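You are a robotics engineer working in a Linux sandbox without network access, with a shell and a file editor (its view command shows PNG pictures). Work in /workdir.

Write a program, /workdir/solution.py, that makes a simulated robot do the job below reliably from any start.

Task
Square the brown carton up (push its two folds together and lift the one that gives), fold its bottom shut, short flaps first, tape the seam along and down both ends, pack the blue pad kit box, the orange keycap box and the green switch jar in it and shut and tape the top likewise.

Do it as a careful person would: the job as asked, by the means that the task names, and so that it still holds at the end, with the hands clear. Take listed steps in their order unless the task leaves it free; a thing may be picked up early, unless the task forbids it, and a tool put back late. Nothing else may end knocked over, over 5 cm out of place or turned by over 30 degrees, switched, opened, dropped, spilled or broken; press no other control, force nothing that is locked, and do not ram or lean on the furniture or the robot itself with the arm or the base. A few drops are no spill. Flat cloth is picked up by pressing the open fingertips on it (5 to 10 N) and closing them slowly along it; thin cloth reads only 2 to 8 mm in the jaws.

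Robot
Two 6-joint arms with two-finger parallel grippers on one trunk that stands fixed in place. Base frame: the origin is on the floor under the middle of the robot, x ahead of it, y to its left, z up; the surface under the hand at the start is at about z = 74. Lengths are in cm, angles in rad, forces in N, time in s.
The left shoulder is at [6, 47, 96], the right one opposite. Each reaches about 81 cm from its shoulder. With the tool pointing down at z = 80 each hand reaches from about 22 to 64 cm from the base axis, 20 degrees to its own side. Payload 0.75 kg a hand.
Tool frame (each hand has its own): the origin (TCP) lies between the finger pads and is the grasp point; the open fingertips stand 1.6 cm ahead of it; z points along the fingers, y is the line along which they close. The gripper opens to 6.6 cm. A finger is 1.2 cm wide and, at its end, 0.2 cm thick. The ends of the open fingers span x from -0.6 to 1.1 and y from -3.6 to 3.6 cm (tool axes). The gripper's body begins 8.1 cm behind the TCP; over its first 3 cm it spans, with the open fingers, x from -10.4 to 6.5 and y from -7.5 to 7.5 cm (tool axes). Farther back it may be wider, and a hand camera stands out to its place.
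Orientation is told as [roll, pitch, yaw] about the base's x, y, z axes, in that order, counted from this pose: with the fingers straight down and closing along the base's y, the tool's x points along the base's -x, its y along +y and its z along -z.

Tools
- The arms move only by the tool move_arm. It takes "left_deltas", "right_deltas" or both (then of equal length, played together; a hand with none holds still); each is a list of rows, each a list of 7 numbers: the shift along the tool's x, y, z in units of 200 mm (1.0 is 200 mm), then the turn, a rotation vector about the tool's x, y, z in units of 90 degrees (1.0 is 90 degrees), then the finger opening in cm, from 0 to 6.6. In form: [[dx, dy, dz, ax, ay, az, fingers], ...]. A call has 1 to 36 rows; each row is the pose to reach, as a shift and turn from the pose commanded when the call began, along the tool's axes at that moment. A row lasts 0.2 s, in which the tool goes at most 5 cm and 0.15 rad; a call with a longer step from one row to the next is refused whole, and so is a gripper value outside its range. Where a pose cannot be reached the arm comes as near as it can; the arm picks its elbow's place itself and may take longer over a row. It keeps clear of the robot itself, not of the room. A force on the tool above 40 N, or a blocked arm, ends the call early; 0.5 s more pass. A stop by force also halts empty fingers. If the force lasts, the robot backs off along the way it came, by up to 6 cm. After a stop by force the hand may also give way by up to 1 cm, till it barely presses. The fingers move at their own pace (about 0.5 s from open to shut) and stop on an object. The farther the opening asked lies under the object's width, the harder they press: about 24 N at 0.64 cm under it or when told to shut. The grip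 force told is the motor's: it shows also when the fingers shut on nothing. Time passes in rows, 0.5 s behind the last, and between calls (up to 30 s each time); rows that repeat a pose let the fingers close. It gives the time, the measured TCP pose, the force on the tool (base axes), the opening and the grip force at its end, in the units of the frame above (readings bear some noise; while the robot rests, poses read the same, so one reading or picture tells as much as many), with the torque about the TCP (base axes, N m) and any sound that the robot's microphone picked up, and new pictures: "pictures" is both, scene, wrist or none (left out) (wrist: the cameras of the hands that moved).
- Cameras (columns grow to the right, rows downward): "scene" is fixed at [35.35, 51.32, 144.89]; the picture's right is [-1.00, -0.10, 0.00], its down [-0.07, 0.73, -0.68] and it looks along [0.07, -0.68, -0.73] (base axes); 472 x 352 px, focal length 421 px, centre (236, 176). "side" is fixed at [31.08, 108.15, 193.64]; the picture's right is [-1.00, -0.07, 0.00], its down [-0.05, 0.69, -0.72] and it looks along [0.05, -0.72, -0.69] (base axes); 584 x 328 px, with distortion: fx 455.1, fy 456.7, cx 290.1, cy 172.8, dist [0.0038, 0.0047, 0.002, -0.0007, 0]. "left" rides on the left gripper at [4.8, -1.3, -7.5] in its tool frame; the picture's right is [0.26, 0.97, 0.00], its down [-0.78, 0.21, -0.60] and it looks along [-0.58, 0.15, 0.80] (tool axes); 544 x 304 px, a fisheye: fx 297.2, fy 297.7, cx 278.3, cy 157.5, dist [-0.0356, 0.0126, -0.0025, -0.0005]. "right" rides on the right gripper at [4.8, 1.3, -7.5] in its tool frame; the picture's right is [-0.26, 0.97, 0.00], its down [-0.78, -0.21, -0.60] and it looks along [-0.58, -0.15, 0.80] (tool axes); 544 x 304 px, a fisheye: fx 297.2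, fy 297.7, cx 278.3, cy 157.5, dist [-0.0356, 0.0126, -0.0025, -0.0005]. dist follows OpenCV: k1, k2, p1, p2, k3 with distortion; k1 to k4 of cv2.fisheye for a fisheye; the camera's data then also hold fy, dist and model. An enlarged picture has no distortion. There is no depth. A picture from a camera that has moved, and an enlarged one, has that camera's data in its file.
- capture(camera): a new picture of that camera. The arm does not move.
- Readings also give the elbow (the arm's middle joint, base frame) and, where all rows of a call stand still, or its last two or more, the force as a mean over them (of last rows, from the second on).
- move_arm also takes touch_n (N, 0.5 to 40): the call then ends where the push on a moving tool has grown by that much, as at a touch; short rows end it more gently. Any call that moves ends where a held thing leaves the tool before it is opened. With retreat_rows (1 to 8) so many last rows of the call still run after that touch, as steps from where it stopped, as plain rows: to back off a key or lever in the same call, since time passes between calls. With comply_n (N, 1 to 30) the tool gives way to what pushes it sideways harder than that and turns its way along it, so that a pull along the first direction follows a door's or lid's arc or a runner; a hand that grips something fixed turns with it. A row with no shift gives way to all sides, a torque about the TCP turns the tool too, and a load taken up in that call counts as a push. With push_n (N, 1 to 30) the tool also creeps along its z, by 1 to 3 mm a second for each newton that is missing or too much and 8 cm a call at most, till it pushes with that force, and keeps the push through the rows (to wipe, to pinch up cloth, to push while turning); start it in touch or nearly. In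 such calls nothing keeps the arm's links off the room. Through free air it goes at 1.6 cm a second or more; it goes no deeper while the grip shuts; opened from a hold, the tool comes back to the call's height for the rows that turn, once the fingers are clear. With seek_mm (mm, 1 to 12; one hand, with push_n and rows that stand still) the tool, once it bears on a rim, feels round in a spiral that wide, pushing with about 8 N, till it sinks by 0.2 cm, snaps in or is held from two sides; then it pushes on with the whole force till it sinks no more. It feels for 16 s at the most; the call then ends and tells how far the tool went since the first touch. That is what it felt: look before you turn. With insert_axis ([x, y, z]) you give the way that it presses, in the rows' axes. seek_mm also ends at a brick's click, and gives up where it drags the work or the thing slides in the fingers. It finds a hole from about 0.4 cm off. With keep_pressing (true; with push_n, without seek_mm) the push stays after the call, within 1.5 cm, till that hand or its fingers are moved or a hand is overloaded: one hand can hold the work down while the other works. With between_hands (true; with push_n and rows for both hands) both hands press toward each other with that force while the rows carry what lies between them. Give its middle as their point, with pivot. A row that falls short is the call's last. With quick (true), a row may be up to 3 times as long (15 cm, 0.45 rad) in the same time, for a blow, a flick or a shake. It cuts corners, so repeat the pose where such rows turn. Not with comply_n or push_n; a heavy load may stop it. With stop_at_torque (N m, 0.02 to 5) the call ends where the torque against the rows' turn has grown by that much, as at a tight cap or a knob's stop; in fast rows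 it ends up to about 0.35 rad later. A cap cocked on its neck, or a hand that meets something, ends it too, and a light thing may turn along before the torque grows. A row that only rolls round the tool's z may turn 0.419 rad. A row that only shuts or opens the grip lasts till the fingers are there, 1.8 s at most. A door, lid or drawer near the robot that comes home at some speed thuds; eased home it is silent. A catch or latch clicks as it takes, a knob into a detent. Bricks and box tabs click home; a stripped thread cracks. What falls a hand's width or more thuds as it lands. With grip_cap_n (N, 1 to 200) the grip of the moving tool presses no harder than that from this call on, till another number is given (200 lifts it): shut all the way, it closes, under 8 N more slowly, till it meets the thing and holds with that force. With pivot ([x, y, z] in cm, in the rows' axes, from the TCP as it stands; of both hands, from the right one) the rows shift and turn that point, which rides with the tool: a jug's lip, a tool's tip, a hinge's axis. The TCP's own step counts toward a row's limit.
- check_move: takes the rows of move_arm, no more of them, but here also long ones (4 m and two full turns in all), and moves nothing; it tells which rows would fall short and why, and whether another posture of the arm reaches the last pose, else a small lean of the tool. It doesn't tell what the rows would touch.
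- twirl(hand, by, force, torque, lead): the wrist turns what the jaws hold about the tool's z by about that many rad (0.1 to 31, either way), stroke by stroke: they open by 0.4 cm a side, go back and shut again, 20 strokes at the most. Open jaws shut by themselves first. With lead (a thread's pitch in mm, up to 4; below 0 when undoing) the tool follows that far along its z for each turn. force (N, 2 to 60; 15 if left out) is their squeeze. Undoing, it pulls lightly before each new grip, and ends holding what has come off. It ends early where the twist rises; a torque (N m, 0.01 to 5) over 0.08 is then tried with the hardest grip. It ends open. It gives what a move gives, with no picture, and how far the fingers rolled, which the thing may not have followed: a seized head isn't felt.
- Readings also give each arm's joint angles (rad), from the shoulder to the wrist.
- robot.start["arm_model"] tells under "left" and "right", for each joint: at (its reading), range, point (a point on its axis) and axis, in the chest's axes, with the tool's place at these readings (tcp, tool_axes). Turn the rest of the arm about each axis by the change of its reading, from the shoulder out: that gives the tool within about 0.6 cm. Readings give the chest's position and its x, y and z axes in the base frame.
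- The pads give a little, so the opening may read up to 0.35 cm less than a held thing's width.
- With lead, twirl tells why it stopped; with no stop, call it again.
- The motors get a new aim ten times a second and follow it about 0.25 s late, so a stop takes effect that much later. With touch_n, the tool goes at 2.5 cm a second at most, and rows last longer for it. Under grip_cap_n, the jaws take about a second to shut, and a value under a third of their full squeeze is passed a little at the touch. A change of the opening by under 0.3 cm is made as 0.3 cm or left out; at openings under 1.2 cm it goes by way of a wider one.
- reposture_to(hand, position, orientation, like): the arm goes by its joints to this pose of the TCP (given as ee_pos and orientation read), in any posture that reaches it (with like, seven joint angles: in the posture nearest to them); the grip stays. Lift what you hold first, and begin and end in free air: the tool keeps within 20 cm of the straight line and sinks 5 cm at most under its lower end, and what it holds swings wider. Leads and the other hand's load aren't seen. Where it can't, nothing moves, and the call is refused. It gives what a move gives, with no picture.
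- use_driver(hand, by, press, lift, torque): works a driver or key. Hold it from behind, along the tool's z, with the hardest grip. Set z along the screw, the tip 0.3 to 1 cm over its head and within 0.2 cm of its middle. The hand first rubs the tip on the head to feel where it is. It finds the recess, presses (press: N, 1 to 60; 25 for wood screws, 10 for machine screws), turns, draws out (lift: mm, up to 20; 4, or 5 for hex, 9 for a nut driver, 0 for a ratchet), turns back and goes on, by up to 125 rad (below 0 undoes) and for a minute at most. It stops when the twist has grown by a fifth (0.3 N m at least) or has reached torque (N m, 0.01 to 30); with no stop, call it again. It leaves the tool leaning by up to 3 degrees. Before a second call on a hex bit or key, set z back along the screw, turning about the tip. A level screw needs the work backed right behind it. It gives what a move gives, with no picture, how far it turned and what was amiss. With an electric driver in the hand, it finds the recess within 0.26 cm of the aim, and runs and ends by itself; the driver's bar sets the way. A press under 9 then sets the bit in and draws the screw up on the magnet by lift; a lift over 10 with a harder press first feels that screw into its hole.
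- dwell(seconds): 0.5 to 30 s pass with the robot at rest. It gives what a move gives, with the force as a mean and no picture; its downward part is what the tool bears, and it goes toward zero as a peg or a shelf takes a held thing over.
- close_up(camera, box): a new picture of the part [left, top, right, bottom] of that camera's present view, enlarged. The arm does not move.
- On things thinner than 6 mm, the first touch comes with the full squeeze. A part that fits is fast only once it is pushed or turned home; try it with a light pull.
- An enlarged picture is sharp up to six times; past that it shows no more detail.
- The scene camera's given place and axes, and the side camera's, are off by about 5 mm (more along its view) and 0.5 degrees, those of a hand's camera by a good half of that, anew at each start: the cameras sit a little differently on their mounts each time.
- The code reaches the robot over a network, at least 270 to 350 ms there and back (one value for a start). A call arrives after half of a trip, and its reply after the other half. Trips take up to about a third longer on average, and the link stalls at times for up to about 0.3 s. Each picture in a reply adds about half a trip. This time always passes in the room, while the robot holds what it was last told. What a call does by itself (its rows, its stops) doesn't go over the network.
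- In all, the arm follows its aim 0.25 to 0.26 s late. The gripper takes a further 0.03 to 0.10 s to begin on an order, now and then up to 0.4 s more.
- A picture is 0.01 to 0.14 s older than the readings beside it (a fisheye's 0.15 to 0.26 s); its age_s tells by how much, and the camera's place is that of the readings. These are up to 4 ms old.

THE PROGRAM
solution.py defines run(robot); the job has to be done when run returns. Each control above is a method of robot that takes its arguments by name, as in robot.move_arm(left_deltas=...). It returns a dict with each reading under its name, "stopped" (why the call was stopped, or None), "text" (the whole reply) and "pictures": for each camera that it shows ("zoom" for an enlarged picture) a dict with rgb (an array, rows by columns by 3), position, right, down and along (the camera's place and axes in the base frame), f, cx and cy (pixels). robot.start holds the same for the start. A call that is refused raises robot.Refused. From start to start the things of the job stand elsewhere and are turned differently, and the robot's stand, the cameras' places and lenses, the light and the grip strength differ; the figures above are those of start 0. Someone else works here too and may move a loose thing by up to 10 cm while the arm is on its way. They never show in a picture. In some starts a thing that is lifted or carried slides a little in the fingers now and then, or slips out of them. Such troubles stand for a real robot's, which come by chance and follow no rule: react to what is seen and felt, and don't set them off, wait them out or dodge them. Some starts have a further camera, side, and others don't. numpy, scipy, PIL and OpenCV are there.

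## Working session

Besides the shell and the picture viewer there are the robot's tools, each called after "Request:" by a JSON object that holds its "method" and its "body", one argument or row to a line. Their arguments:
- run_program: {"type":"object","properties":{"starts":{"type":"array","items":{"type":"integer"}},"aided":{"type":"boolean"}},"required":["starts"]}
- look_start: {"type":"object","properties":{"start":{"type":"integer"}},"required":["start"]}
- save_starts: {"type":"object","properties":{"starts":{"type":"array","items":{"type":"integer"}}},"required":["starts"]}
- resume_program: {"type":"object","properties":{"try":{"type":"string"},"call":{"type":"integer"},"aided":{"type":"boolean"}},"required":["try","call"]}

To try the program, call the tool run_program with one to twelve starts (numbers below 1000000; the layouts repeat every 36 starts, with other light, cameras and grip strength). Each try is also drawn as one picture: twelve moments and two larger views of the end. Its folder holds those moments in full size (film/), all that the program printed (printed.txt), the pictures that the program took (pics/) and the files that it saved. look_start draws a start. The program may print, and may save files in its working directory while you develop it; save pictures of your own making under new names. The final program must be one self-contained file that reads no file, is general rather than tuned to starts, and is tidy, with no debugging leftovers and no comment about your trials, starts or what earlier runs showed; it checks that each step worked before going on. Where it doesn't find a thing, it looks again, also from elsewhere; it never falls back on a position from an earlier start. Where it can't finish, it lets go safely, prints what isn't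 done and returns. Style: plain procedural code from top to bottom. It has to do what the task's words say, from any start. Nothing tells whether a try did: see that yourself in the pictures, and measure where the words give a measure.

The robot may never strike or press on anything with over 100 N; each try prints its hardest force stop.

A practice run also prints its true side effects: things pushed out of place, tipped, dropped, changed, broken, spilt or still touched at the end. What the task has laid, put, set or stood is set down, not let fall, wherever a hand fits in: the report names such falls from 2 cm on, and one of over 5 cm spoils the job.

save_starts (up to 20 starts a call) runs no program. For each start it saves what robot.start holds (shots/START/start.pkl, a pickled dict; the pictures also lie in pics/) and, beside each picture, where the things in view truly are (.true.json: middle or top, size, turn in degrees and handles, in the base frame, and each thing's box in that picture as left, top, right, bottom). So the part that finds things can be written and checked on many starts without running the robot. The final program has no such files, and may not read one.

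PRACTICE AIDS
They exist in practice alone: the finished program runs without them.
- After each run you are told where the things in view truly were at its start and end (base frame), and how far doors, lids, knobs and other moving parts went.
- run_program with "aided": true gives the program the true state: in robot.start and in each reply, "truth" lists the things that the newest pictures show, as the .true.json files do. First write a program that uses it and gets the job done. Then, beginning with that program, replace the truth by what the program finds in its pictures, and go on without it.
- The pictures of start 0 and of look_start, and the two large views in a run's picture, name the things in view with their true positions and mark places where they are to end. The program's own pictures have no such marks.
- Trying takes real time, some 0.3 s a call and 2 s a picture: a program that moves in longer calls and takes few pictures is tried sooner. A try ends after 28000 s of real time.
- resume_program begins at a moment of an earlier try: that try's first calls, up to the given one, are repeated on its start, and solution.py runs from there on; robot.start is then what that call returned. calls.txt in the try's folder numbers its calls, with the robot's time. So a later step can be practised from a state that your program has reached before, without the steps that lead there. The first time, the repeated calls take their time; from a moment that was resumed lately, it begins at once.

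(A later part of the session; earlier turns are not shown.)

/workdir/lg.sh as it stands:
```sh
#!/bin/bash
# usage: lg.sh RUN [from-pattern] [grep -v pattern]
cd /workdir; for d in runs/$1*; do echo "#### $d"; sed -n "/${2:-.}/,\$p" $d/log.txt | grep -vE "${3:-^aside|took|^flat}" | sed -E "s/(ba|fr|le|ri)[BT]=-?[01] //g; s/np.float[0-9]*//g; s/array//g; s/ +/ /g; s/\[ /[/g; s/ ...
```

```bash
cd /workdir && ./lg.sh 090_start204 "== packed" | tail -n +20 | head -230
```

```text
 left ['gree'] {'blue': (([-6.8, -0.3, 2.6]), 0), 'oran': (([6.1, -0.7, 2 ]), 1), 'gree': (([0.2, -2.6, 2.6]), -64)}
 inside gree [17.1 17.9 6.1]
== packed call 1231 t=1941
 #83 standing [34.9 -2.1 -12.9 91.6 75.8 77 -36.1 -33.2] share 0.94
 err [0 0.8 1 3.2 0.5 -1.5 2.3 1.5] w [0 0 1]
== shorts call 1263 t=1987
 #84 standing [34.9 -2.1 -12.9 91.6 76.5 78.9 -36.1 -33 ] share 0.95
 err [-0.1 0.8 1 3.2 -0.2 -1.2 2.3 1.7] w [0 0 1]
== shorts call 1288 t=2025
 #85 standing [34.9 -2.1 -12.9 91.6 80.8 79.4 -37.8 -35.5] share 0.94
 err [0.1 0.8 1 3.2 3 -1 0.5 -0.8] w [0 0 1]
== shorts call 1313 t=2063
 #86 standing [35 -2.6 -5.8 89.5 81.2 81.5 44.5 50.7] share 0.90
 err [0.2 0.4 0.5 -1.1 -6.4 -5.8 -1.9 -0.5] w [0 0 1]
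== longs call 1353 t=2124
placed? [0 -0.1] 8
 press l p=[28.4 2.8 85.8] err=[0 -0.7 1.3] F=[1 -2 15] o=0.0 g=24.8
 press r p=[42 -8.3 85.7] err=[0 0.7 1.2] F=[-3 0 12] o=0.0 g=25.5
 dragged l p=[28.5 3.2 85.9] err=[-1 -1.6 1.3] F=[0 -11 8] o=0.0 g=25.3
 dragged r p=[41.2 -9.1 86 ] err=[0.6 0.9 1.5] F=[8 8 7] o=0.0 g=25.5
 #87 standing [35.1 -2.7 -5.9 89.5 80.9 81.3 49.4 51.1] share 0.90
 err [0.3 0.4 0.4 -1.1 -6.8 -6.4 -2.6 -1 ] w [0 0 1]
placed? [0.1 -0.2] 8
 press l p=[28.6 3.1 85.9] err=[0.2 -0.3 1.3] F=[-2 3 16] o=0.0 g=25.6
 press r p=[42.4 -8.7 85.7] err=[0.4 0.3 1.2] F=[0 0 12] o=0.0 g=25.8
 dragged l p=[28.7 3.3 85.9] err=[-0.9 -1.5 1.3] F=[0 -11 7] o=0.0 g=25.7
 dragged r p=[41.5 -9.6 86 ] err=[0.8 0.5 1.5] F=[9 6 7] o=0.0 g=26.3
 #88 standing [35.1 -2.7 -6.5 89.5 80.9 81.7 49.9 51.3] share 0.91
 err [0.3 0.4 0.4 -1.1 -6.8 -6 -3 -1.1] w [0 0 1]
placed? [0.1 -0.2] 8
 press l p=[28.5 2.8 85.8] err=[0 -0.7 1.2] F=[-1 3 19] o=0.0 g=26.2
 press r p=[42.1 -8.6 85.7] err=[0.1 0.5 1.2] F=[-1 -1 12] o=0.0 g=25.4
 dragged l p=[28.5 2.9 85.8] err=[-1.1 -1.9 1.2] F=[1 -12 9] o=0.0 g=25.4
 dragged r p=[41.4 -9.3 86 ] err=[0.7 0.8 1.5] F=[9 8 7] o=0.0 g=24.9
 #89 standing [35.2 -2.3 -8.8 89.4 80.5 81 50.7 51.5] share 0.91
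 err [0.3 0.5 0.4 -1.2 -7.2 -6.7 -2.4 -1.1] w [0 0 1]
placed? [0.2 0.2] 5
== ready call 1446 t=2258
 #90 gun (([44.7, -48.2]), -16, 0) err [-0.7 -0.4] 1 tilt 0
 #91 gun (([46 , -49.3]), -13, 0) err [0.6 -1.5] 4 tilt 0
 #92 gun (([45.7, -47.9]), -12, 0) err [0.3 -0.1] 5 tilt 0
 STOPPED 1470 stopped in row 5 (right hand): the force on the tool passed its limit at 46 N (the readings are from after the
 gun up r p=[40.6 -49.2 80.4] err=[-0.1 0 0 ] F=[2 1 0] o=5.0 g=0.2
 #93 gun (([46.2, -47.5]), -16, 0) err [-0.5 0.1] 2 tilt 0
 #94 gun (([47.1, -49.1]), -14, 0) err [0.4 -1.5] 4 tilt 0
 #95 gun (([46.7, -47.6]), -13, 0) err [0 0] 5 tilt 0
 STOPPED 1494 stopped in row 5 (right hand): the force on the tool passed its limit at 45 N (the readings are from after the
 gun up r p=[41.6 -48.8 80.2] err=[0 0 0] F=[2 0 0] o=5.0 g=0.2
 #96 gun (([47.3, -47.3]), -17, 0) err [-0.4 0.2] 2 tilt 0
 #97 gun (([48.5, -48.9]), -15, 0) err [0.8 -1.4] 4 tilt 0
 #98 gun (([47.2, -47.4]), -14, 0) err [-0.5 0.1] 5 tilt 0
 gun up r p=[42.8 -47.9 86.7] err=[0.1 0.3 -0.2] F=[4 0 -8] o=2.16 g=32.5
 #99 side 0.97 [15.3 3.4 2.3 -8.5 14.6] share 0.66 err [-0.4 0.3 0.4 1.2 -0.9]
 hold l p=[28.9 -1.3 86.3] err=[0.3 -0.3 1.3] F=[-1 0 10] o=3.95 g=0.0
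 #100 front [15 0.9 2.1 -3.5 18.1] share 0.00 err [0 1 1.2 -1.5 0.2]
 #101 front [15.2 -1.3 1.1 2.9 18.2] share 0.00 err [0.3 -0.6 0.2 2.3 0.7]
 hover e=[0.3 0.1 -0.9] F=[12 14 0] roller [14.8 0.3 -0.1 -1.2 16.6] box [-0.2 -0.5 -0.4]
== hover call 1563 t=2436
 TEXT 1565 heard: rip
 TEXT 1566 heard: rip
 wall e=[1.8 -0.8 0.1] F=[6 2 -0] roller [12.6 0.2 -6.1 -0.7 13.2] box [-0.2 -0.5 -0.4]
 TEXT 1569 heard: snap, rip, snap, rip, rip, rip
 rips 8.7 0.8 1 1 4
 TEXT 1570 heard: rip
 on e=[0.6 0 2.4] F=[8 7 10] roller [9.5 0.4 0.9 -1.2 12.5] box [-0.2 -0.5 -0.4]
 #102 front [9.2 -0.3 1.1 0.5 11.8] share 0.00 err [-0.4 -0.7 0.3 1.8 -1.2]
 TEXT 1578 heard: rip, rip
 along e=[0.7 0.2 2.5] F=[6 5 11] roller [4 0.3 0.9 -2.5 12.9] box [-0.2 -0.5 -0.4]
 TEXT 1582 heard: rip, rip, rip, rip
 along e=[0.8 0.4 2.8] F=[5 4 11] roller [-7.8 -0.5 0.8 -0.5 11.8] box [-0.2 -0.5 -0.4]
== taped call 1585 t=2485
 TEXT 1586 heard: snap
 #103 gun (([45.5, -48.7]), -16, 0) err [-0.5 -0.9] 2 tilt 0
 gun off home [0.2 -2.2] -8
 #104 standing [34.9 -2 -8.9 89.8 90 90 90 90 ] share 0.93
 err [0 0.8 0.3 -0.8 0 0 -0.3 -0.3] w [0 0 1]
 marks 0 10 8 5 | 85 84 82 82 82 81 80 79 78 76 75 73 71 69 66 62 59 54 49 64 82 82 55 14 | 0 0 0 3
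closed: t=2543 c=[34.9 -2.8 79.2] az=171 w=[0 0 1] baB=90 baT=90 frB=90 frT=90 leB=90 leT=90 leW=91 riB=90 riT=90 
missing ['far end', 'near end']
== closed call 1623 t=2543
placed? [-0.1 0.5] 5
== ready call 1623 t=2543
 #106 gun (([45.3, -47.6]), -16, 0) err [-0.7 0.2] 2 tilt 0
 #107 gun (([46.4, -49.3]), -13, 0) err [0.4 -1.5] 5 tilt 0
 #108 gun (([45.9, -47.8]), -12, 0) err [-0.1 0 ] 6 tilt 0
 STOPPED 1650 stopped in row 5 (right hand): the force on the tool passed its limit at 47 N (the readings are from after the
 gun up r p=[41 -49 80.2] err=[0 0 0] F=[1 1 2] o=4.98 g=0.1
 #109 gun (([46.7, -47.3]), -16, 0) err [-0.4 0.3] 2 tilt 0
 #110 gun (([47.5, -49.1]), -14, 0) err [0.4 -1.5] 4 tilt 0
 #111 gun (([46.8, -47.5]), -13, 0) err [-0.3 0.1] 5 tilt 0
 STOPPED 1676 stopped in row 5 (right hand): the force on the tool passed its limit at 44 N (the readings are from after the
 gun up r p=[42 -48.7 80.1] err=[-0.1 0 0 ] F=[-1 0 1] o=4.98 g=0.3
 #112 gun (([47.8, -47.1]), -17, 0) err [-0.4 0.3] 2 tilt 0
 #113 gun (([48.7, -49 ]), -15, 0) err [0.5 -1.6] 4 tilt 0
 #114 gun (([47.6, -47.3]), -13, 0) err [-0.6 0.1] 6 tilt 0
 gun up r p=[43.1 -48.1 86.6] err=[0 0 -0.4] F=[1 -1 -8] o=2.16 g=32.4
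 #115 side 0.91 [15.1 2.9 2.1 -8.7 15.4] share 0.68 err [-0.4 -0.5 -0.4 1.1 -0.6]
 hold l p=[28.1 -0.8 86 ] err=[-0.1 -0.1 1 ] F=[-3 5 14] o=4.05 g=2.5
 #116 front [15.1 2.1 0.6 -6 17.7] share 0.00 err [0.2 1.6 -0.7 -4.7 0.5]
 #117 front [15 -0.8 0.9 2.9 18.1] share 0.00 err [0.5 0.4 -0.4 -0.8 0.8]
 hover e=[0.2 0.2 -1 ] F=[12 15 2] roller [14.4 -0.7 0.3 1.9 16.5] box [0.3 -0.8 -0.3]
== hover call 1742 t=2730
 TEXT 1744 heard: rip
 TEXT 1745 heard: rip, rip, snap, rip
 wall e=[2.1 -0.8 -0.6] F=[16 10 -2] roller [12.7 -0.8 -6.4 1.8 12.7] box [0.3 -0.8 -0.3]
 TEXT 1748 heard: snap, rip, rip
 rips 8.7 0.8 1 3 2
 TEXT 1749 heard: rip
 on e=[0.7 0.1 2 ] F=[6 4 9] roller [9.1 0.1 0.8 -0.4 11.3] box [0.3 -0.8 -0.3]
 #118 front [9.1 0 0.5 -0.1 11 ] share 0.00 err [0 -0.1 -0.3 0.3 -0.3]
 TEXT 1757 heard: rip, rip
 along e=[0.7 0.3 2.1] F=[6 6 8] roller [3.6 -0.3 0.8 -1.1 11.7] box [0.3 -0.8 -0.3]
 TEXT 1761 heard: rip, rip, rip
 along e=[0.7 0.5 2.4] F=[4 5 9] roller [-8.5 -0.5 0.8 -0.3 10.5] box [0.3 -0.8 -0.3]
== taped call 1764 t=2779
 TEXT 1765 heard: snap
 #119 gun (([46 , -48.2]), -16, 0) err [-0.3 -0.3] 2 tilt 0
 gun off home [0.6 -1.7] -8
 #120 standing [34.9 -2.1 -8.8 89.6 90 90 90 90 ] share 0.93
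 err [-0.2 0.8 0.4 -1.1 0 0 -0.3 -0.3] w [0 0 1]
 marks 1 12 11 9 | 86 85 83 82 81 80 80 80 79 77 76 74 72 69 66 63 60 56 50 45 62 82 54 13 | 0 0 0 3
closed: t=2833 c=[35 -2.8 79.2] az=171 w=[0 0 1] baB=90 baT=90 frT=90 leT=90 leW=91 riT=90 
missing ['far end', 'near end']
== closed call 1802 t=2833
placed? [-0.1 0.4] 5
== ready call 1802 t=2833
 #122 gun (([45.6, -48.1]), -16, 0) err [-0.7 -0.2] 2 tilt 0
 #123 gun (([47.1, -49.3]), -13, 0) err [0.8 -1.4] 5 tilt 0
 #124 gun (([46.3, -47.9]), -12, 0) err [0 0] 6 tilt 0
 STOPPED 1830 stopped in row 5 (right hand): the force on the tool passed its limit at 46 N (the readings are from after the
 gun up r p=[41.7 -49.2 80.2] err=[-0.1 0 0 ] F=[1 0 0] o=4.98 g=0.3
 #125 gun (([46.8, -47.5]), -17, 0) err [-0.6 0.2] 2 tilt 0
 #126 gun (([47.9, -49.2]), -14, 0) err [0.5 -1.5] 5 tilt 0
 #127 gun (([47.1, -47.6]), -13, 0) err [-0.3 0.1] 6 tilt 0
 STOPPED 1857 stopped in row 5 (right hand): the force on the tool passed its limit at 42 N (the readings are from after the
 gun up r p=[42.3 -48.9 80.1] err=[-0.1 0 0 ] F=[0 0 0] o=4.98 g=0.1
 #128 gun (([47.9, -47.2]), -18, 0) err [-0.3 0.3] 1 tilt 0
 #129 gun (([48.7, -49.2]), -15, 0) err [0.5 -1.7] 4 tilt 0
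 #130 gun (([47.8, -47.5]), -14, 0) err [-0.4 0 ] 5 tilt 0
 STOPPED 1880 stopped in row 5 (right hand): the force on the tool passed its limit at 46 N (the readings are from after the
 gun up r p=[43.5 -48.6 80 ] err=[-0.1 0 0 ] F=[0 0 0] o=4.98 g=0.4
 #131 gun (([49.1, -47.1]), -18, 0) err [-0.4 0.2] 2 tilt 0
 #132 gun (([50.4, -48.7]), -16, 0) err [0.9 -1.4] 4 tilt 0
 #133 gun (([49.2, -47.2]), -15, 0) err [-0.3 0.1] 5 tilt 0
 gun up r p=[44.5 -48 86.5] err=[-0.2 -0.2 -0.4] F=[4 -1 -6] o=2.16 g=32.2
 #134 side 0.91 [15.1 0.1 2.4 -1.3 16.4] share 0.72 err [0.2 -0.5 0 1 0.7]
 hold l p=[28.5 -0.6 86 ] err=[0.3 -0.3 1 ] F=[-2 2 15] o=4.03 g=2.3
 #135 front [14.8 1 0.9 -2 17.2] share 0.00 err [-0.4 0.9 -1.1 -2 -0.2]
 #136 front [14.6 -0.7 1.1 2.4 17.2] share 0.00 err [-0.2 0.2 -0.2 0.6 0.2]
 hover e=[0.1 0.2 -0.8] F=[12 13 -0] roller [14.7 -0.2 0.7 0 16.5] box [0.3 -0.7 -0.4]
== hover call 1946 t=3057
 TEXT 1948 heard: rip
 TEXT 1949 heard: rip, rip
 wall e=[1.8 -0.7 0.5] F=[6 1 -0] roller [12.4 0.4 -5.1 -0.5 11.8] box [0.3 -1.1 -0.4]
 TEXT 1952 heard: rip, rip
 rips 8.7 0.8 1 2 2
 TEXT 1953 heard: rip, rip
 on e=[0.5 0.1 1.8] F=[8 7 7] roller [8.8 0.6 0.8 -0.9 10.4] box [0.3 -1.1 -0.4]
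 #137 front [9 -0.2 0.4 -0.5 11.2] share 0.00 err [0.4 -0.7 -0.5 0.3 1.4]
 TEXT 1961 heard: rip, rip
 along e=[0.5 0.2 2 ] F=[8 7 7] roller [3.3 0.2 0.8 -1.5 10.3] box [0.3 -1.1 -0.4]
 TEXT 1965 heard: rip, rip, rip
 along e=[0.4 0.3 2.4] F=[3 5 9] roller [-8.8 0.1 0.8 -0.7 9.1] box [0.3 -1.1 -0.4]
== taped call 1968 t=3105
 TEXT 1969 heard: snap
 #138 gun (([44.9, -48.5]), -14, 0) err [-0.5 -0.6] 2 tilt 0
 gun off home [-0.4 -2 ] -7
 #139 standing [34.9 -2.1 -8.7 89.9 90 90 90 90 ] share 0.94
 err [-0.1 0.8 0.5 -0.8 0 0 -0.3 -0.3] w [0 0 1]
 marks 1 12 10 10 | 85 84 83 82 82 82 81 79 79 78 76 74 72 70 67 64 61 57 51 66 83 82 54 12 | 0 0 0 0
closed: t=3161 c=[35 -2.8 79.2] az=171 w=[0 0 1] baB=90 baT=90 frT=90 leT=90 leW=91 riT=90 
missing ['far end', 'near end']
== closed call 2006 t=3161
placed? [-0.1 0.4] 5
== ready call 2006 t=3161
 #141 gun (([44.8, -48 ]), -14, 0) err [-0.6 -0.1] 2 tilt 0
 #142 gun (([46.1, -49.3]), -11, 0) err [0.7 -1.4] 5 tilt 0
 #143 gun (([45.8, -47.9]), -10, 0) err [0.4 0 ] 6 tilt 0
 STOPPED 2037 stopped in row 5 (right hand): the force on the tool passed its limit at 46 N (the readings are from after the
 gun up r p=[41.4 -49 80.4] err=[-0.1 0 0 ] F=[4 0 -1] o=4.98 g=0.5
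 #144 gun (([46.6, -47.2]), -15, 0) err [-0.4 0.4] 2 tilt 0
 #145 gun (([47.4, -49.1]), -13, 0) err [0.4 -1.5] 4 tilt 0
 #146 gun (([46.7, -47.6]), -11, 0) err [-0.3 0 ] 6 tilt 0
 STOPPED 2065 stopped in row 5 (right hand): the force on the tool passed its limit at 46 N (the readings are from after the
 gun up r p=[42.1 -48.9 80.1] err=[-0.1 0 0 ] F=[0 1 -0] o=4.98 g=0.1
 #147 gun (([47.6, -47.5]), -15, 0) err [-0.5 -0.1] 2 tilt 0
 #148 gun (([48.9, -48.9]), -13, 0) err [0.8 -1.5] 4 tilt 0
 #149 gun (([47.7, -47.4]), -12, 0) err [-0.4 0 ] 5 tilt 0
 STOPPED 2092 stopped in row 5 (right hand): the force on the tool passed its limit at 43 N (the readings are from after the
 gun up r p=[43.4 -48.6 79.9] err=[0 0 0] F=[0 1 0] o=4.98 g=0.0
 #150 gun (([48.8, -47 ]), -16, 0) err [-0.4 0.2] 2 tilt 0
 #151 gun (([50 , -48.7]), -14, 0) err [0.8 -1.5] 4 tilt 0
 #152 gun (([48.7, -47.2]), -12, 0) err [-0.5 0 ] 6 tilt 0
 gun up r p=[44 -48 86.7] err=[-0.2 0 -0.3] F=[5 0 -4] o=2.16 g=32.2
 #153 side 0.92 [14.8 3.1 2 -8.4 14.8] share 0.72 err [-0.3 -0.4 -0.1 1.3 -0.6]
 hold l p=[28.5 -1.4 86 ] err=[0.3 -0.3 1 ] F=[-2 -1 16] o=4.03 g=2.5
 #154 front [14.3 -0.1 0.5 -0.4 16.8] share 0.00 err [-0.4 -0.7 -0.7 1.5 -0.3]
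 #155 front [14.4 -0.1 0.4 0.2 16.7] share 0.00 err [-0.3 -0.7 -0.7 1.5 -0.5]
 hover e=[0 0 -0.1] F=[4 3 -2] roller [14.7 0.6 1.1 -1.3 17.2] box [0.2 -0.7 -0.5]
== hover call 2162 t=3403
 TEXT 2164 heard: rip
 TEXT 2165 heard: rip, rip
 wall e=[1.7 -0.7 0.2] F=[10 4 -1] roller [12.8 0.5 -5.7 -2 13.5] box [0.2 -0.3 -0.5]
 TEXT 2168 heard: snap, rip, rip
 rips 8.7 0.8 1 2 2
 TEXT 2169 heard: rip
 on e=[0.4 0.1 2.1] F=[4 4 7] roller [9 1 0.9 -2.9 11.5] box [0.2 -0.4 -0.5]
 #156 front [9.1 0.2 0.4 -0.8 11.4] share 0.00 err [0.2 -0.8 -0.5 2.1 0 ]
 TEXT 2177 heard: rip
 along e=[0.5 0.1 2.3] F=[7 5 8] roller [3.4 0.4 0.9 -3.5 11.4] box [0.2 -0.4 -0.5]
 TEXT 2180 heard: rip
 TEXT 2181 heard: rip, rip, rip
 along e=[0.6 0.2 2.6] F=[5 7 10] roller [-8.2 -0.3 0.8 -1.6 10.9] box [0.2 -0.4 -0.5]
== taped call 2184 t=3452
 TEXT 2185 heard: snap
 #157 gun (([45.4, -48.5]), -15, 0) err [-0.5 -0.8] 2 tilt 0
 gun off home [0 -2] -8
 #158 standing [34.8 -2.1 -8.6 89.8 90 90 90 90 ] share 0.92
 err [-0.2 0.8 0.5 -1 0 0 -0.3 -0.3] w [0 0 1]
 marks 0 14 13 12 | 85 84 82 82 82 81 81 79 78 77 75 74 72 69 66 63 59 55 50 65 83 82 53 13 | 0 0 0 2
closed: t=3506 c=[35 -2.8 79.2] az=171 w=[0 0 1] baB=90 baT=90 frT=90 leT=90 leW=91 riT=90 
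missing ['far end', 'near end']
== closed call 2222 t=3506
placed? [-0.2 0.4] 5
== ready call 2222 t=3506
 #160 gun (([45.2, -47.4]), -15, 0) err [-0.7 0.3] 2 tilt 0
 #161 gun (([46.3, -49.2]), -13, 0) err [0.4 -1.5] 4 tilt 0
 #162 gun (([45.5, -47.6]), -11, 0) err [-0.4 0.1] 6 tilt 0
 STOPPED 2249 stopped in row 5 (right hand): the force on the tool passed its limit at 46 N (the readings are from after the
 gun up r p=[40.6 -49.1 80.2] err=[-0.1 -0.1 0 ] F=[1 0 1] o=4.98 g=0.2
```

```bash
cd /workdir && cat src/b_vision.py
```

```text
# ---------------------------------------------------------------- pictures

BLUR = 0.5
FINGER = np.array([(x, y, z) for z, xs, ys in ((1.8, (-0.4, 1.2), (-0.25, 0.5)), (-5.4, (-2.9, 3.4), (0.3, 3.6))) for x in xs for y in ys])


def ramp(x, zero, one):
    return np.clip((x - zero) / (one - zero), 0, 1)


def project(view, points):
    local = (points - view['place']) @ view['axes']
    return view['centre'] + view['f'] * local[..., :2] / np.maximum(local[..., 2:], 0.5)


def on_plane(view, pixels, z):
    rays = np.concatenate([(pixels - view['centre']) / view['f'], np.ones_like(pixels[..., :1])], -1) @ view['axes'].T
    return view['place'] + rays * (z - view['place'][2]) / np.minimum(rays[..., 2:], -0.02)


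def sample(image, pixels):
    if not pixels.size:
        return np.zeros(pixels.shape[:-1] + image.shape[2:])
    flat = np.clip(pixels, -9, 9999).reshape(-1, 2).astype(np.float32)
    rows = np.resize(flat, (len(flat) // 1000 + 1, 1000, 2))
    values = cv2.remap(image, rows, None, cv2.INTER_LINEAR).reshape(-1, *image.shape[2:])
    return values[:len(flat)].reshape(*pixels.shape[:-1], *image.shape[2:])


def cover(view, parts, scale=1.0):
    """The mask of these convex parts in the view."""
    mask = np.zeros(np.round(np.array(view['seen'].shape) * scale).astype(int), np.uint8)
    for part in parts:
        cv2.fillConvexPoly(mask, cv2.convexHull(np.round(16 * (scale * (project(view, part) + 0.5) - 0.5)).astype(np.int32)), 1, shift=4)
    return mask


def grain(view, parts):
    """The size of a pixel on these parts."""
    return np.linalg.norm(np.vstack(parts).mean(0) - view['place']) / view['f']


def blobs(shows):
    mask = cv2.morphologyEx((shows > 0.5).astype(np.uint8), cv2.MORPH_CLOSE, np.ones((5, 5)))
    return cv2.findContours(mask, cv2.RETR_EXTERNAL, cv2.CHAIN_APPROX_SIMPLE)[0]


def solid(shows):
    """A colour's map with the print inside its patches filled in."""
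    shows = shows.astype(np.float32)
    for blob in blobs(shows):
        cv2.fillConvexPoly(shows, cv2.convexHull(blob), 1)
    return shows


def make_view(name, reply):
    """A picture without distortion, its camera, and for each colour a map of where it shows."""
    picture = reply['pictures'][name]
    rgb, f, centre = picture['rgb'].astype(np.float32), picture['f'], vec(picture['cx'], picture['cy']) - 0.5
    seen = np.ones(rgb.shape[:2], np.float32)
    view = dict(name=name, place=vec(*picture['position']), axes=np.column_stack([picture[k] for k in ('right', 'down', 'along')]), f=f)
    if picture.get('model') == 'fisheye':
        lens = np.array([[f, 0, centre[0]], [0, picture['fy'], centre[1]], [0, 0, 1]])
        centre = vec(360, 200)
        maps = cv2.fisheye.initUndistortRectifyMap(lens, vec(*picture['dist']), np.eye(3), np.array([[f, 0, 360], [0, f, 200], [0, 0, 1.0]]), (720, 400), cv2.CV_32FC1)
        rgb, seen = cv2.remap(rgb, *maps, cv2.INTER_CUBIC, borderMode=cv2.BORDER_REPLICATE).clip(0, 255), cv2.remap(seen, *maps, cv2.INTER_NEAREST)
    view.update(centre=centre, seen=seen, pivot=view['place'], tool=view['axes'], error=S['error'][name], doubt=S['doubt'][name])
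    if name in HANDS:
        p, r = reading(reply, name)
        view.update(pivot=p, tool=r)
        seen[cover(view, [p + ((FINGER + (0, reply[name + '_opening'] / 2, 0)) * (1, side, 1)) @ r.T for side in (-1, 1)]) > 0] = 0
    logs = np.log(cv2.GaussianBlur(rgb, (0, 0), 0.8) + 4)
    light, a, b = logs.mean(2), logs[..., 0] - logs[..., 1], logs[..., 1] - logs[..., 2]
    grey = (seen > 0) & (light > 4.7) & (np.hypot(a, b - 0.05) < 0.18) & (rgb.max(2) < 252)
    if grey.sum() > S['white'].get(name, (0,))[0]:
        S['white'][name] = (grey.sum(), np.median(a[grey]), np.median(b[grey]), np.median(light[grey]))
    _, a0, b0, light0 = S['white'].get(name, (0, 0, 0.05, 5.3))
    a, b, light = a - a0, b - b0, light - light0
    dark = cv2.morphologyEx(((light < -1.05) & (abs(cv2.blur(a, (3, 3))) < 0.13)).astype(np.uint8), cv2.MORPH_OPEN, np.ones((3, 3)))
    red, amber = ramp(a - b, 0.2, 0.4) * ramp(a, 0.3, 0.45), ramp(a, 0.26, 0.34) * ramp(b - a, 0.1, 0.2) * ramp(b, 0.45, 0.6)
    view.update(rgb=cv2.GaussianBlur(rgb, (0, 0), 0.6), light=light, a=a, b=b, clear=seen * (1 - dark), red=red, gun=np.maximum(red, amber),
                tape=np.maximum(ramp(light, -0.8, -1.2), ramp(a, 0.36, 0.48)), any=np.ones_like(a),
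                brown=ramp(a, 0.09, 0.18) * ramp(b, 0.1, 0.22) * ramp(a, 0.52, 0.42) * (1 - dark),
                orange=solid(seen * ramp(a, 0.22, 0.32) * ramp(1.2 * a - b, -0.04, 0.03) * ramp(b - 0.45 * a, 0, 0.06)),
                blue=solid(seen * ramp(a, -0.12, -0.26) * ramp(b, 0.02, -0.08)), green=ramp(a, -0.15, -0.3) * ramp(b, 0.1, 0.25))
    return view


def look(*cameras):
    return [make_view(name, S['reply'] | {'pictures': S['robot'].capture(camera=name)['pictures']}) for name in cameras]


def corrected(view, error):
    """The view with its camera turned about the hand, or itself, and shifted."""
    m = view['tool'] @ Rot.from_rotvec(np.radians(error[:3])).as_matrix() @ view['tool'].T
    return view | dict(axes=m @ view['axes'], place=view['pivot'] + m @ (view['place'] - view['pivot']) + error[3:])


# ---------------------------------------------------------------- fitting a model's edges to pictures

def block(origin, *sides):
    return origin + np.array([(i, j, k) for i in (0, 1) for j in (0, 1) for k in (0, 1)]) @ np.array(sides)


def drum(centre, axis, radius):
    ring = axes(axis, vec(0.6, 0.5, 0.62)) @ np.array([way(a) for a in range(0, 360, 18)]).T
    return np.vstack([centre + radius * ring.T + side * axis / 2 for side in (-1, 1)])


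def hidden(view, points, parts, owner=-1):
    """Which points lie behind a part other than their own."""
    rays, behind = points - view['place'], False
    for k, part in enumerate(parts):
        planes = ConvexHull(part).equations
        slope, room = rays @ planes[:, :3].T, -planes[:, :3] @ view['place'] - planes[:, 3]
        reach = room / np.where(abs(slope) < 1e-9, 1e-9, slope)
        enter, leave = np.where(slope < 0, reach, 0).max(-1), np.where(slope >= 0, reach, 9).min(-1)
        behind |= (owner != k) & (enter < leave) & (enter < 1 - 0.1 / np.linalg.norm(rays, axis=-1))
    return behind


def contours(view, parts, spacing=5):
    """Points on the parts' visible contours: as blends of two corners, with their outward normal, and whether they are on the whole's outline."""
    corners, starts = np.vstack(parts), np.cumsum([0] + [len(part) for part in parts])
    pixels, sides = project(view, corners), []
    for k in range(len(parts)):
        hull = starts[k] + cv2.convexHull(pixels[starts[k]:starts[k + 1]].astype(np.float32), returnPoints=False).ravel()
        sides += [(i, j, k) for i, j in zip(hull, np.roll(hull, -1))]
    sides = np.array(sides)
    spans = pixels[sides[:, 1]] - pixels[sides[:, 0]]
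    counts = np.minimum(np.linalg.norm(spans, axis=1) / spacing + 0.6, 60).astype(int)
    side = np.repeat(np.arange(len(sides)), counts)
    t = ((np.arange(len(side)) - (np.cumsum(counts) - counts)[side] + 0.5) / counts[side])[:, None]
    ends, owner, normal = sides[side, :2], sides[side, 2], spans[side, ::-1] * (1, -1) / np.linalg.norm(spans[side], axis=1, keepdims=True)
    spots = corners[ends[:, 0]] * (1 - t) + corners[ends[:, 1]] * t
    points = project(view, spots)
    keep = (sample(view['clear'], points) > 0.9) & ~hidden(view, spots, parts, owner)
    mask = cover(view, parts)
    outer = sample(mask, points + 2.5 * normal) + sample(mask, points + 5 * normal) == 0
    return dict(ends=ends[keep], t=t[keep], owner=owner[keep], normal=normal[keep], outer=outer[keep], pixels=points[keep])


def match_edges(view, points, colours, reach):
    """For each contour point the best edge along its normal: how far off it is and how sure."""
    steps = np.arange(-reach - 3, reach + 4)
    lines = points['pixels'][:, None] + steps[:, None] * points['normal'][:, None]
    rgb, clear, own = sample(view['rgb'], lines), sample(view['clear'], lines), np.zeros(lines.shape[:2])
    for colour in set(colours):
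        mine = np.array(colours)[points['owner']] == colour
        own[mine] = sample(view[colour], lines[mine])
    change = np.linalg.norm(rgb[:, 4:-2] - rgb[:, 2:-4], axis=2)
    sharp = ramp(change / (rgb.mean((1, 2))[:, None] + 30), 0.04, 0.3)
    peak = (change >= np.roll(change, 1, 1)) & (change >= np.roll(change, -1, 1))
    fitting = np.where((points['outer'] & (np.array(colours)[points['owner']] != 'any'))[:, None], ramp(own[:, :-6] - own[:, 6:], 0.1, 0.7), 0.6 * own[:, :-6] * own[:, 6:])
    sure = sharp * peak * fitting * clear[:, :-6] * clear[:, 6:]
    sure[:, [0, -1]] = 0
    n, best = np.arange(len(sure)), np.argmax(sure * np.exp(-0.7 * (steps[3:-3] / reach) ** 2), axis=1).clip(1, 2 * reach - 1)
    before, top, after = (change[n, best + k] for k in (-1, 0, 1))
    return steps[3:-3][best] + BLUR + ((after - before) / (4 * top - 2 * before - 2 * after + 1e-6)).clip(-0.5, 0.5), sure[n, best]


def best_shift(view, parts, colour, reach):
    """The shift in the picture, by up to reach cm, at which the parts best cover a patch of this colour; and how well they do."""
    inside = cover(view, parts, 0.25).astype(np.float32)
    rim = cv2.dilate(inside, np.ones((7, 7))) - inside
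    x, y, w, h = cv2.boundingRect((inside + rim).astype(np.uint8))
    if not w:
        return np.zeros(2), 0.0
    shows = cv2.resize((2 * view[colour] - 1) * view['clear'], inside.shape[::-1], interpolation=cv2.INTER_AREA)
    n = int(reach / grain(view, parts) / 4)
    scores = cv2.matchTemplate(np.pad(shows, n)[y:y + h + 2 * n, x:x + w + 2 * n], (inside - 0.7 * rim)[y:y + h, x:x + w], cv2.TM_CCORR)
    spot = np.unravel_index(scores.argmax(), scores.shape)
    return 4.0 * (vec(*spot[::-1]) - n), scores.max() * (4 * grain(view, parts)) ** 2


def solve(views, model, state, prior, spread, targets):
    """Least squares over the model's values and each camera's error, so that the contour points come onto their targets."""
    free, n = np.flatnonzero(spread > 0), len(state) - 6 * len(views)

    def residuals(x):
        state[free] = x
        corners, out = np.vstack(model(state[:n])), [(x - prior[free]) / spread[free]]
        for k, (view, (points, goal, weight)) in enumerate(zip(views, targets)):
            moved = corners[points['ends'][:, 0]] * (1 - points['t']) + corners[points['ends'][:, 1]] * points['t']
            miss = np.sum((project(corrected(view, state[n + 6 * k:n + 6 * k + 6]), moved) - goal) * points['normal'], 1)
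            out.append(miss * weight)
        return np.concatenate(out)

    state[free] = least_squares(residuals, state[free], x_scale=spread[free], max_nfev=3).x


def fit(views, model, colours, guess, spread, search=0, errors=None, capture=2.0):
    """Moves the model until its contours lie on the pictures' edges. Gives its values, the share of its outline that was found, and the cameras' errors."""
    n = len(guess)
    prior = np.concatenate([guess] + [view['error'] for view in views])
    spread = np.concatenate([spread] + [view['doubt'] for view in views])
    state = prior.copy() if errors is None else np.concatenate([guess, np.ravel(errors)])
    widest = min(capture / min(grain(view, model(guess)) for view in views), 48)
    for reach in [0] * bool(search) + [r for r in (48, 34, 22, 14, 9, 6) if r < 1.2 * widest] + [4, 3]:
        parts, targets, found, total = model(state[:n]), [], 0, 1e-6
        for view, error in zip(views, state[n:].reshape(-1, 6)):
            view = corrected(view, error)
            points = contours(view, parts)
            if reach:
                off, sure = match_edges(view, points, colours, reach)
                goal, weight = points['pixels'] + off[:, None] * points['normal'], np.sqrt(sure / (1 + (2.5 * off / reach) ** 2)) / (0.6 * reach)
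                hits = (sure > 0.2) * (abs(off) < max(1.6, 0.15 / grain(view, parts)))
                found, total = found + np.sum(hits * points['outer']), total + np.sum(points['outer'])
            else:
                shift, score = best_shift(view, parts, colours[0], search)
                goal, weight = points['pixels'] + shift, points['outer'] * (score > 0) / 20
            targets.append((points, goal, weight))
        solve(views, model, state, prior, spread, targets)
    return state[:n], found / total, state[n:].reshape(-1, 6)


# ---------------------------------------------------------------- the carton

def carton_parts(c, u, w, angle, flaps):
    """Walls and flaps of the carton about its middle; the flaps at its +w end, short ones first, have these angles, those at the other end the last one."""
    n = np.cross(w, u)
    slant = WIDTH * (cos(angle) * u + sin(angle) * n)
    a = c - (LENGTH * u + slant) / 2
    sides = [(a + slant, -slant), (a + LENGTH * u, slant), (a + LENGTH * u + slant, -LENGTH * u), (a, LENGTH * u)]
    walls, upper, lower = [], [], []
    for k, (start, side) in enumerate(sides):
        out, half = unit(np.cross(side, w)), WALL / 2 - BOARD * (k < 2)
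        walls.append(block(start - half * w, side, 2 * half * w, BOARD * out))
        start, side = start + 0.3 * unit(side), side - 0.6 * unit(side)
        for parts, end, bend in ((upper, w, flaps[k]), (lower, -w, flaps[4])):
            parts.append(block(start + half * end, side, (FLAP - 0.1 * (k < 2)) * (cos(bend) * end - sin(bend) * out), BOARD * (cos(bend) * out + sin(bend) * end)))
    return walls + upper + lower


def lying(x):
    """The tube on its front wall: that wall's middle, its direction, and the angle at the left fold."""
    u = way(x[2])
    return carton_parts(at(x, TABLE + BOARD) + WIDTH / 2 * (cos(x[3]) * u + sin(x[3]) * UP), u, np.cross(u, UP), x[3], np.zeros(5))


def standing(x):
    """The carton on end: middle, seam direction, shear, angles of the near, far, left and right flap, and of those below."""
    rise = FLAP if x[8] < 45 else BOARD
    return carton_parts(at(x, TABLE + rise + WALL / 2), way(x[2]), UP, x[3], x[4:])
```

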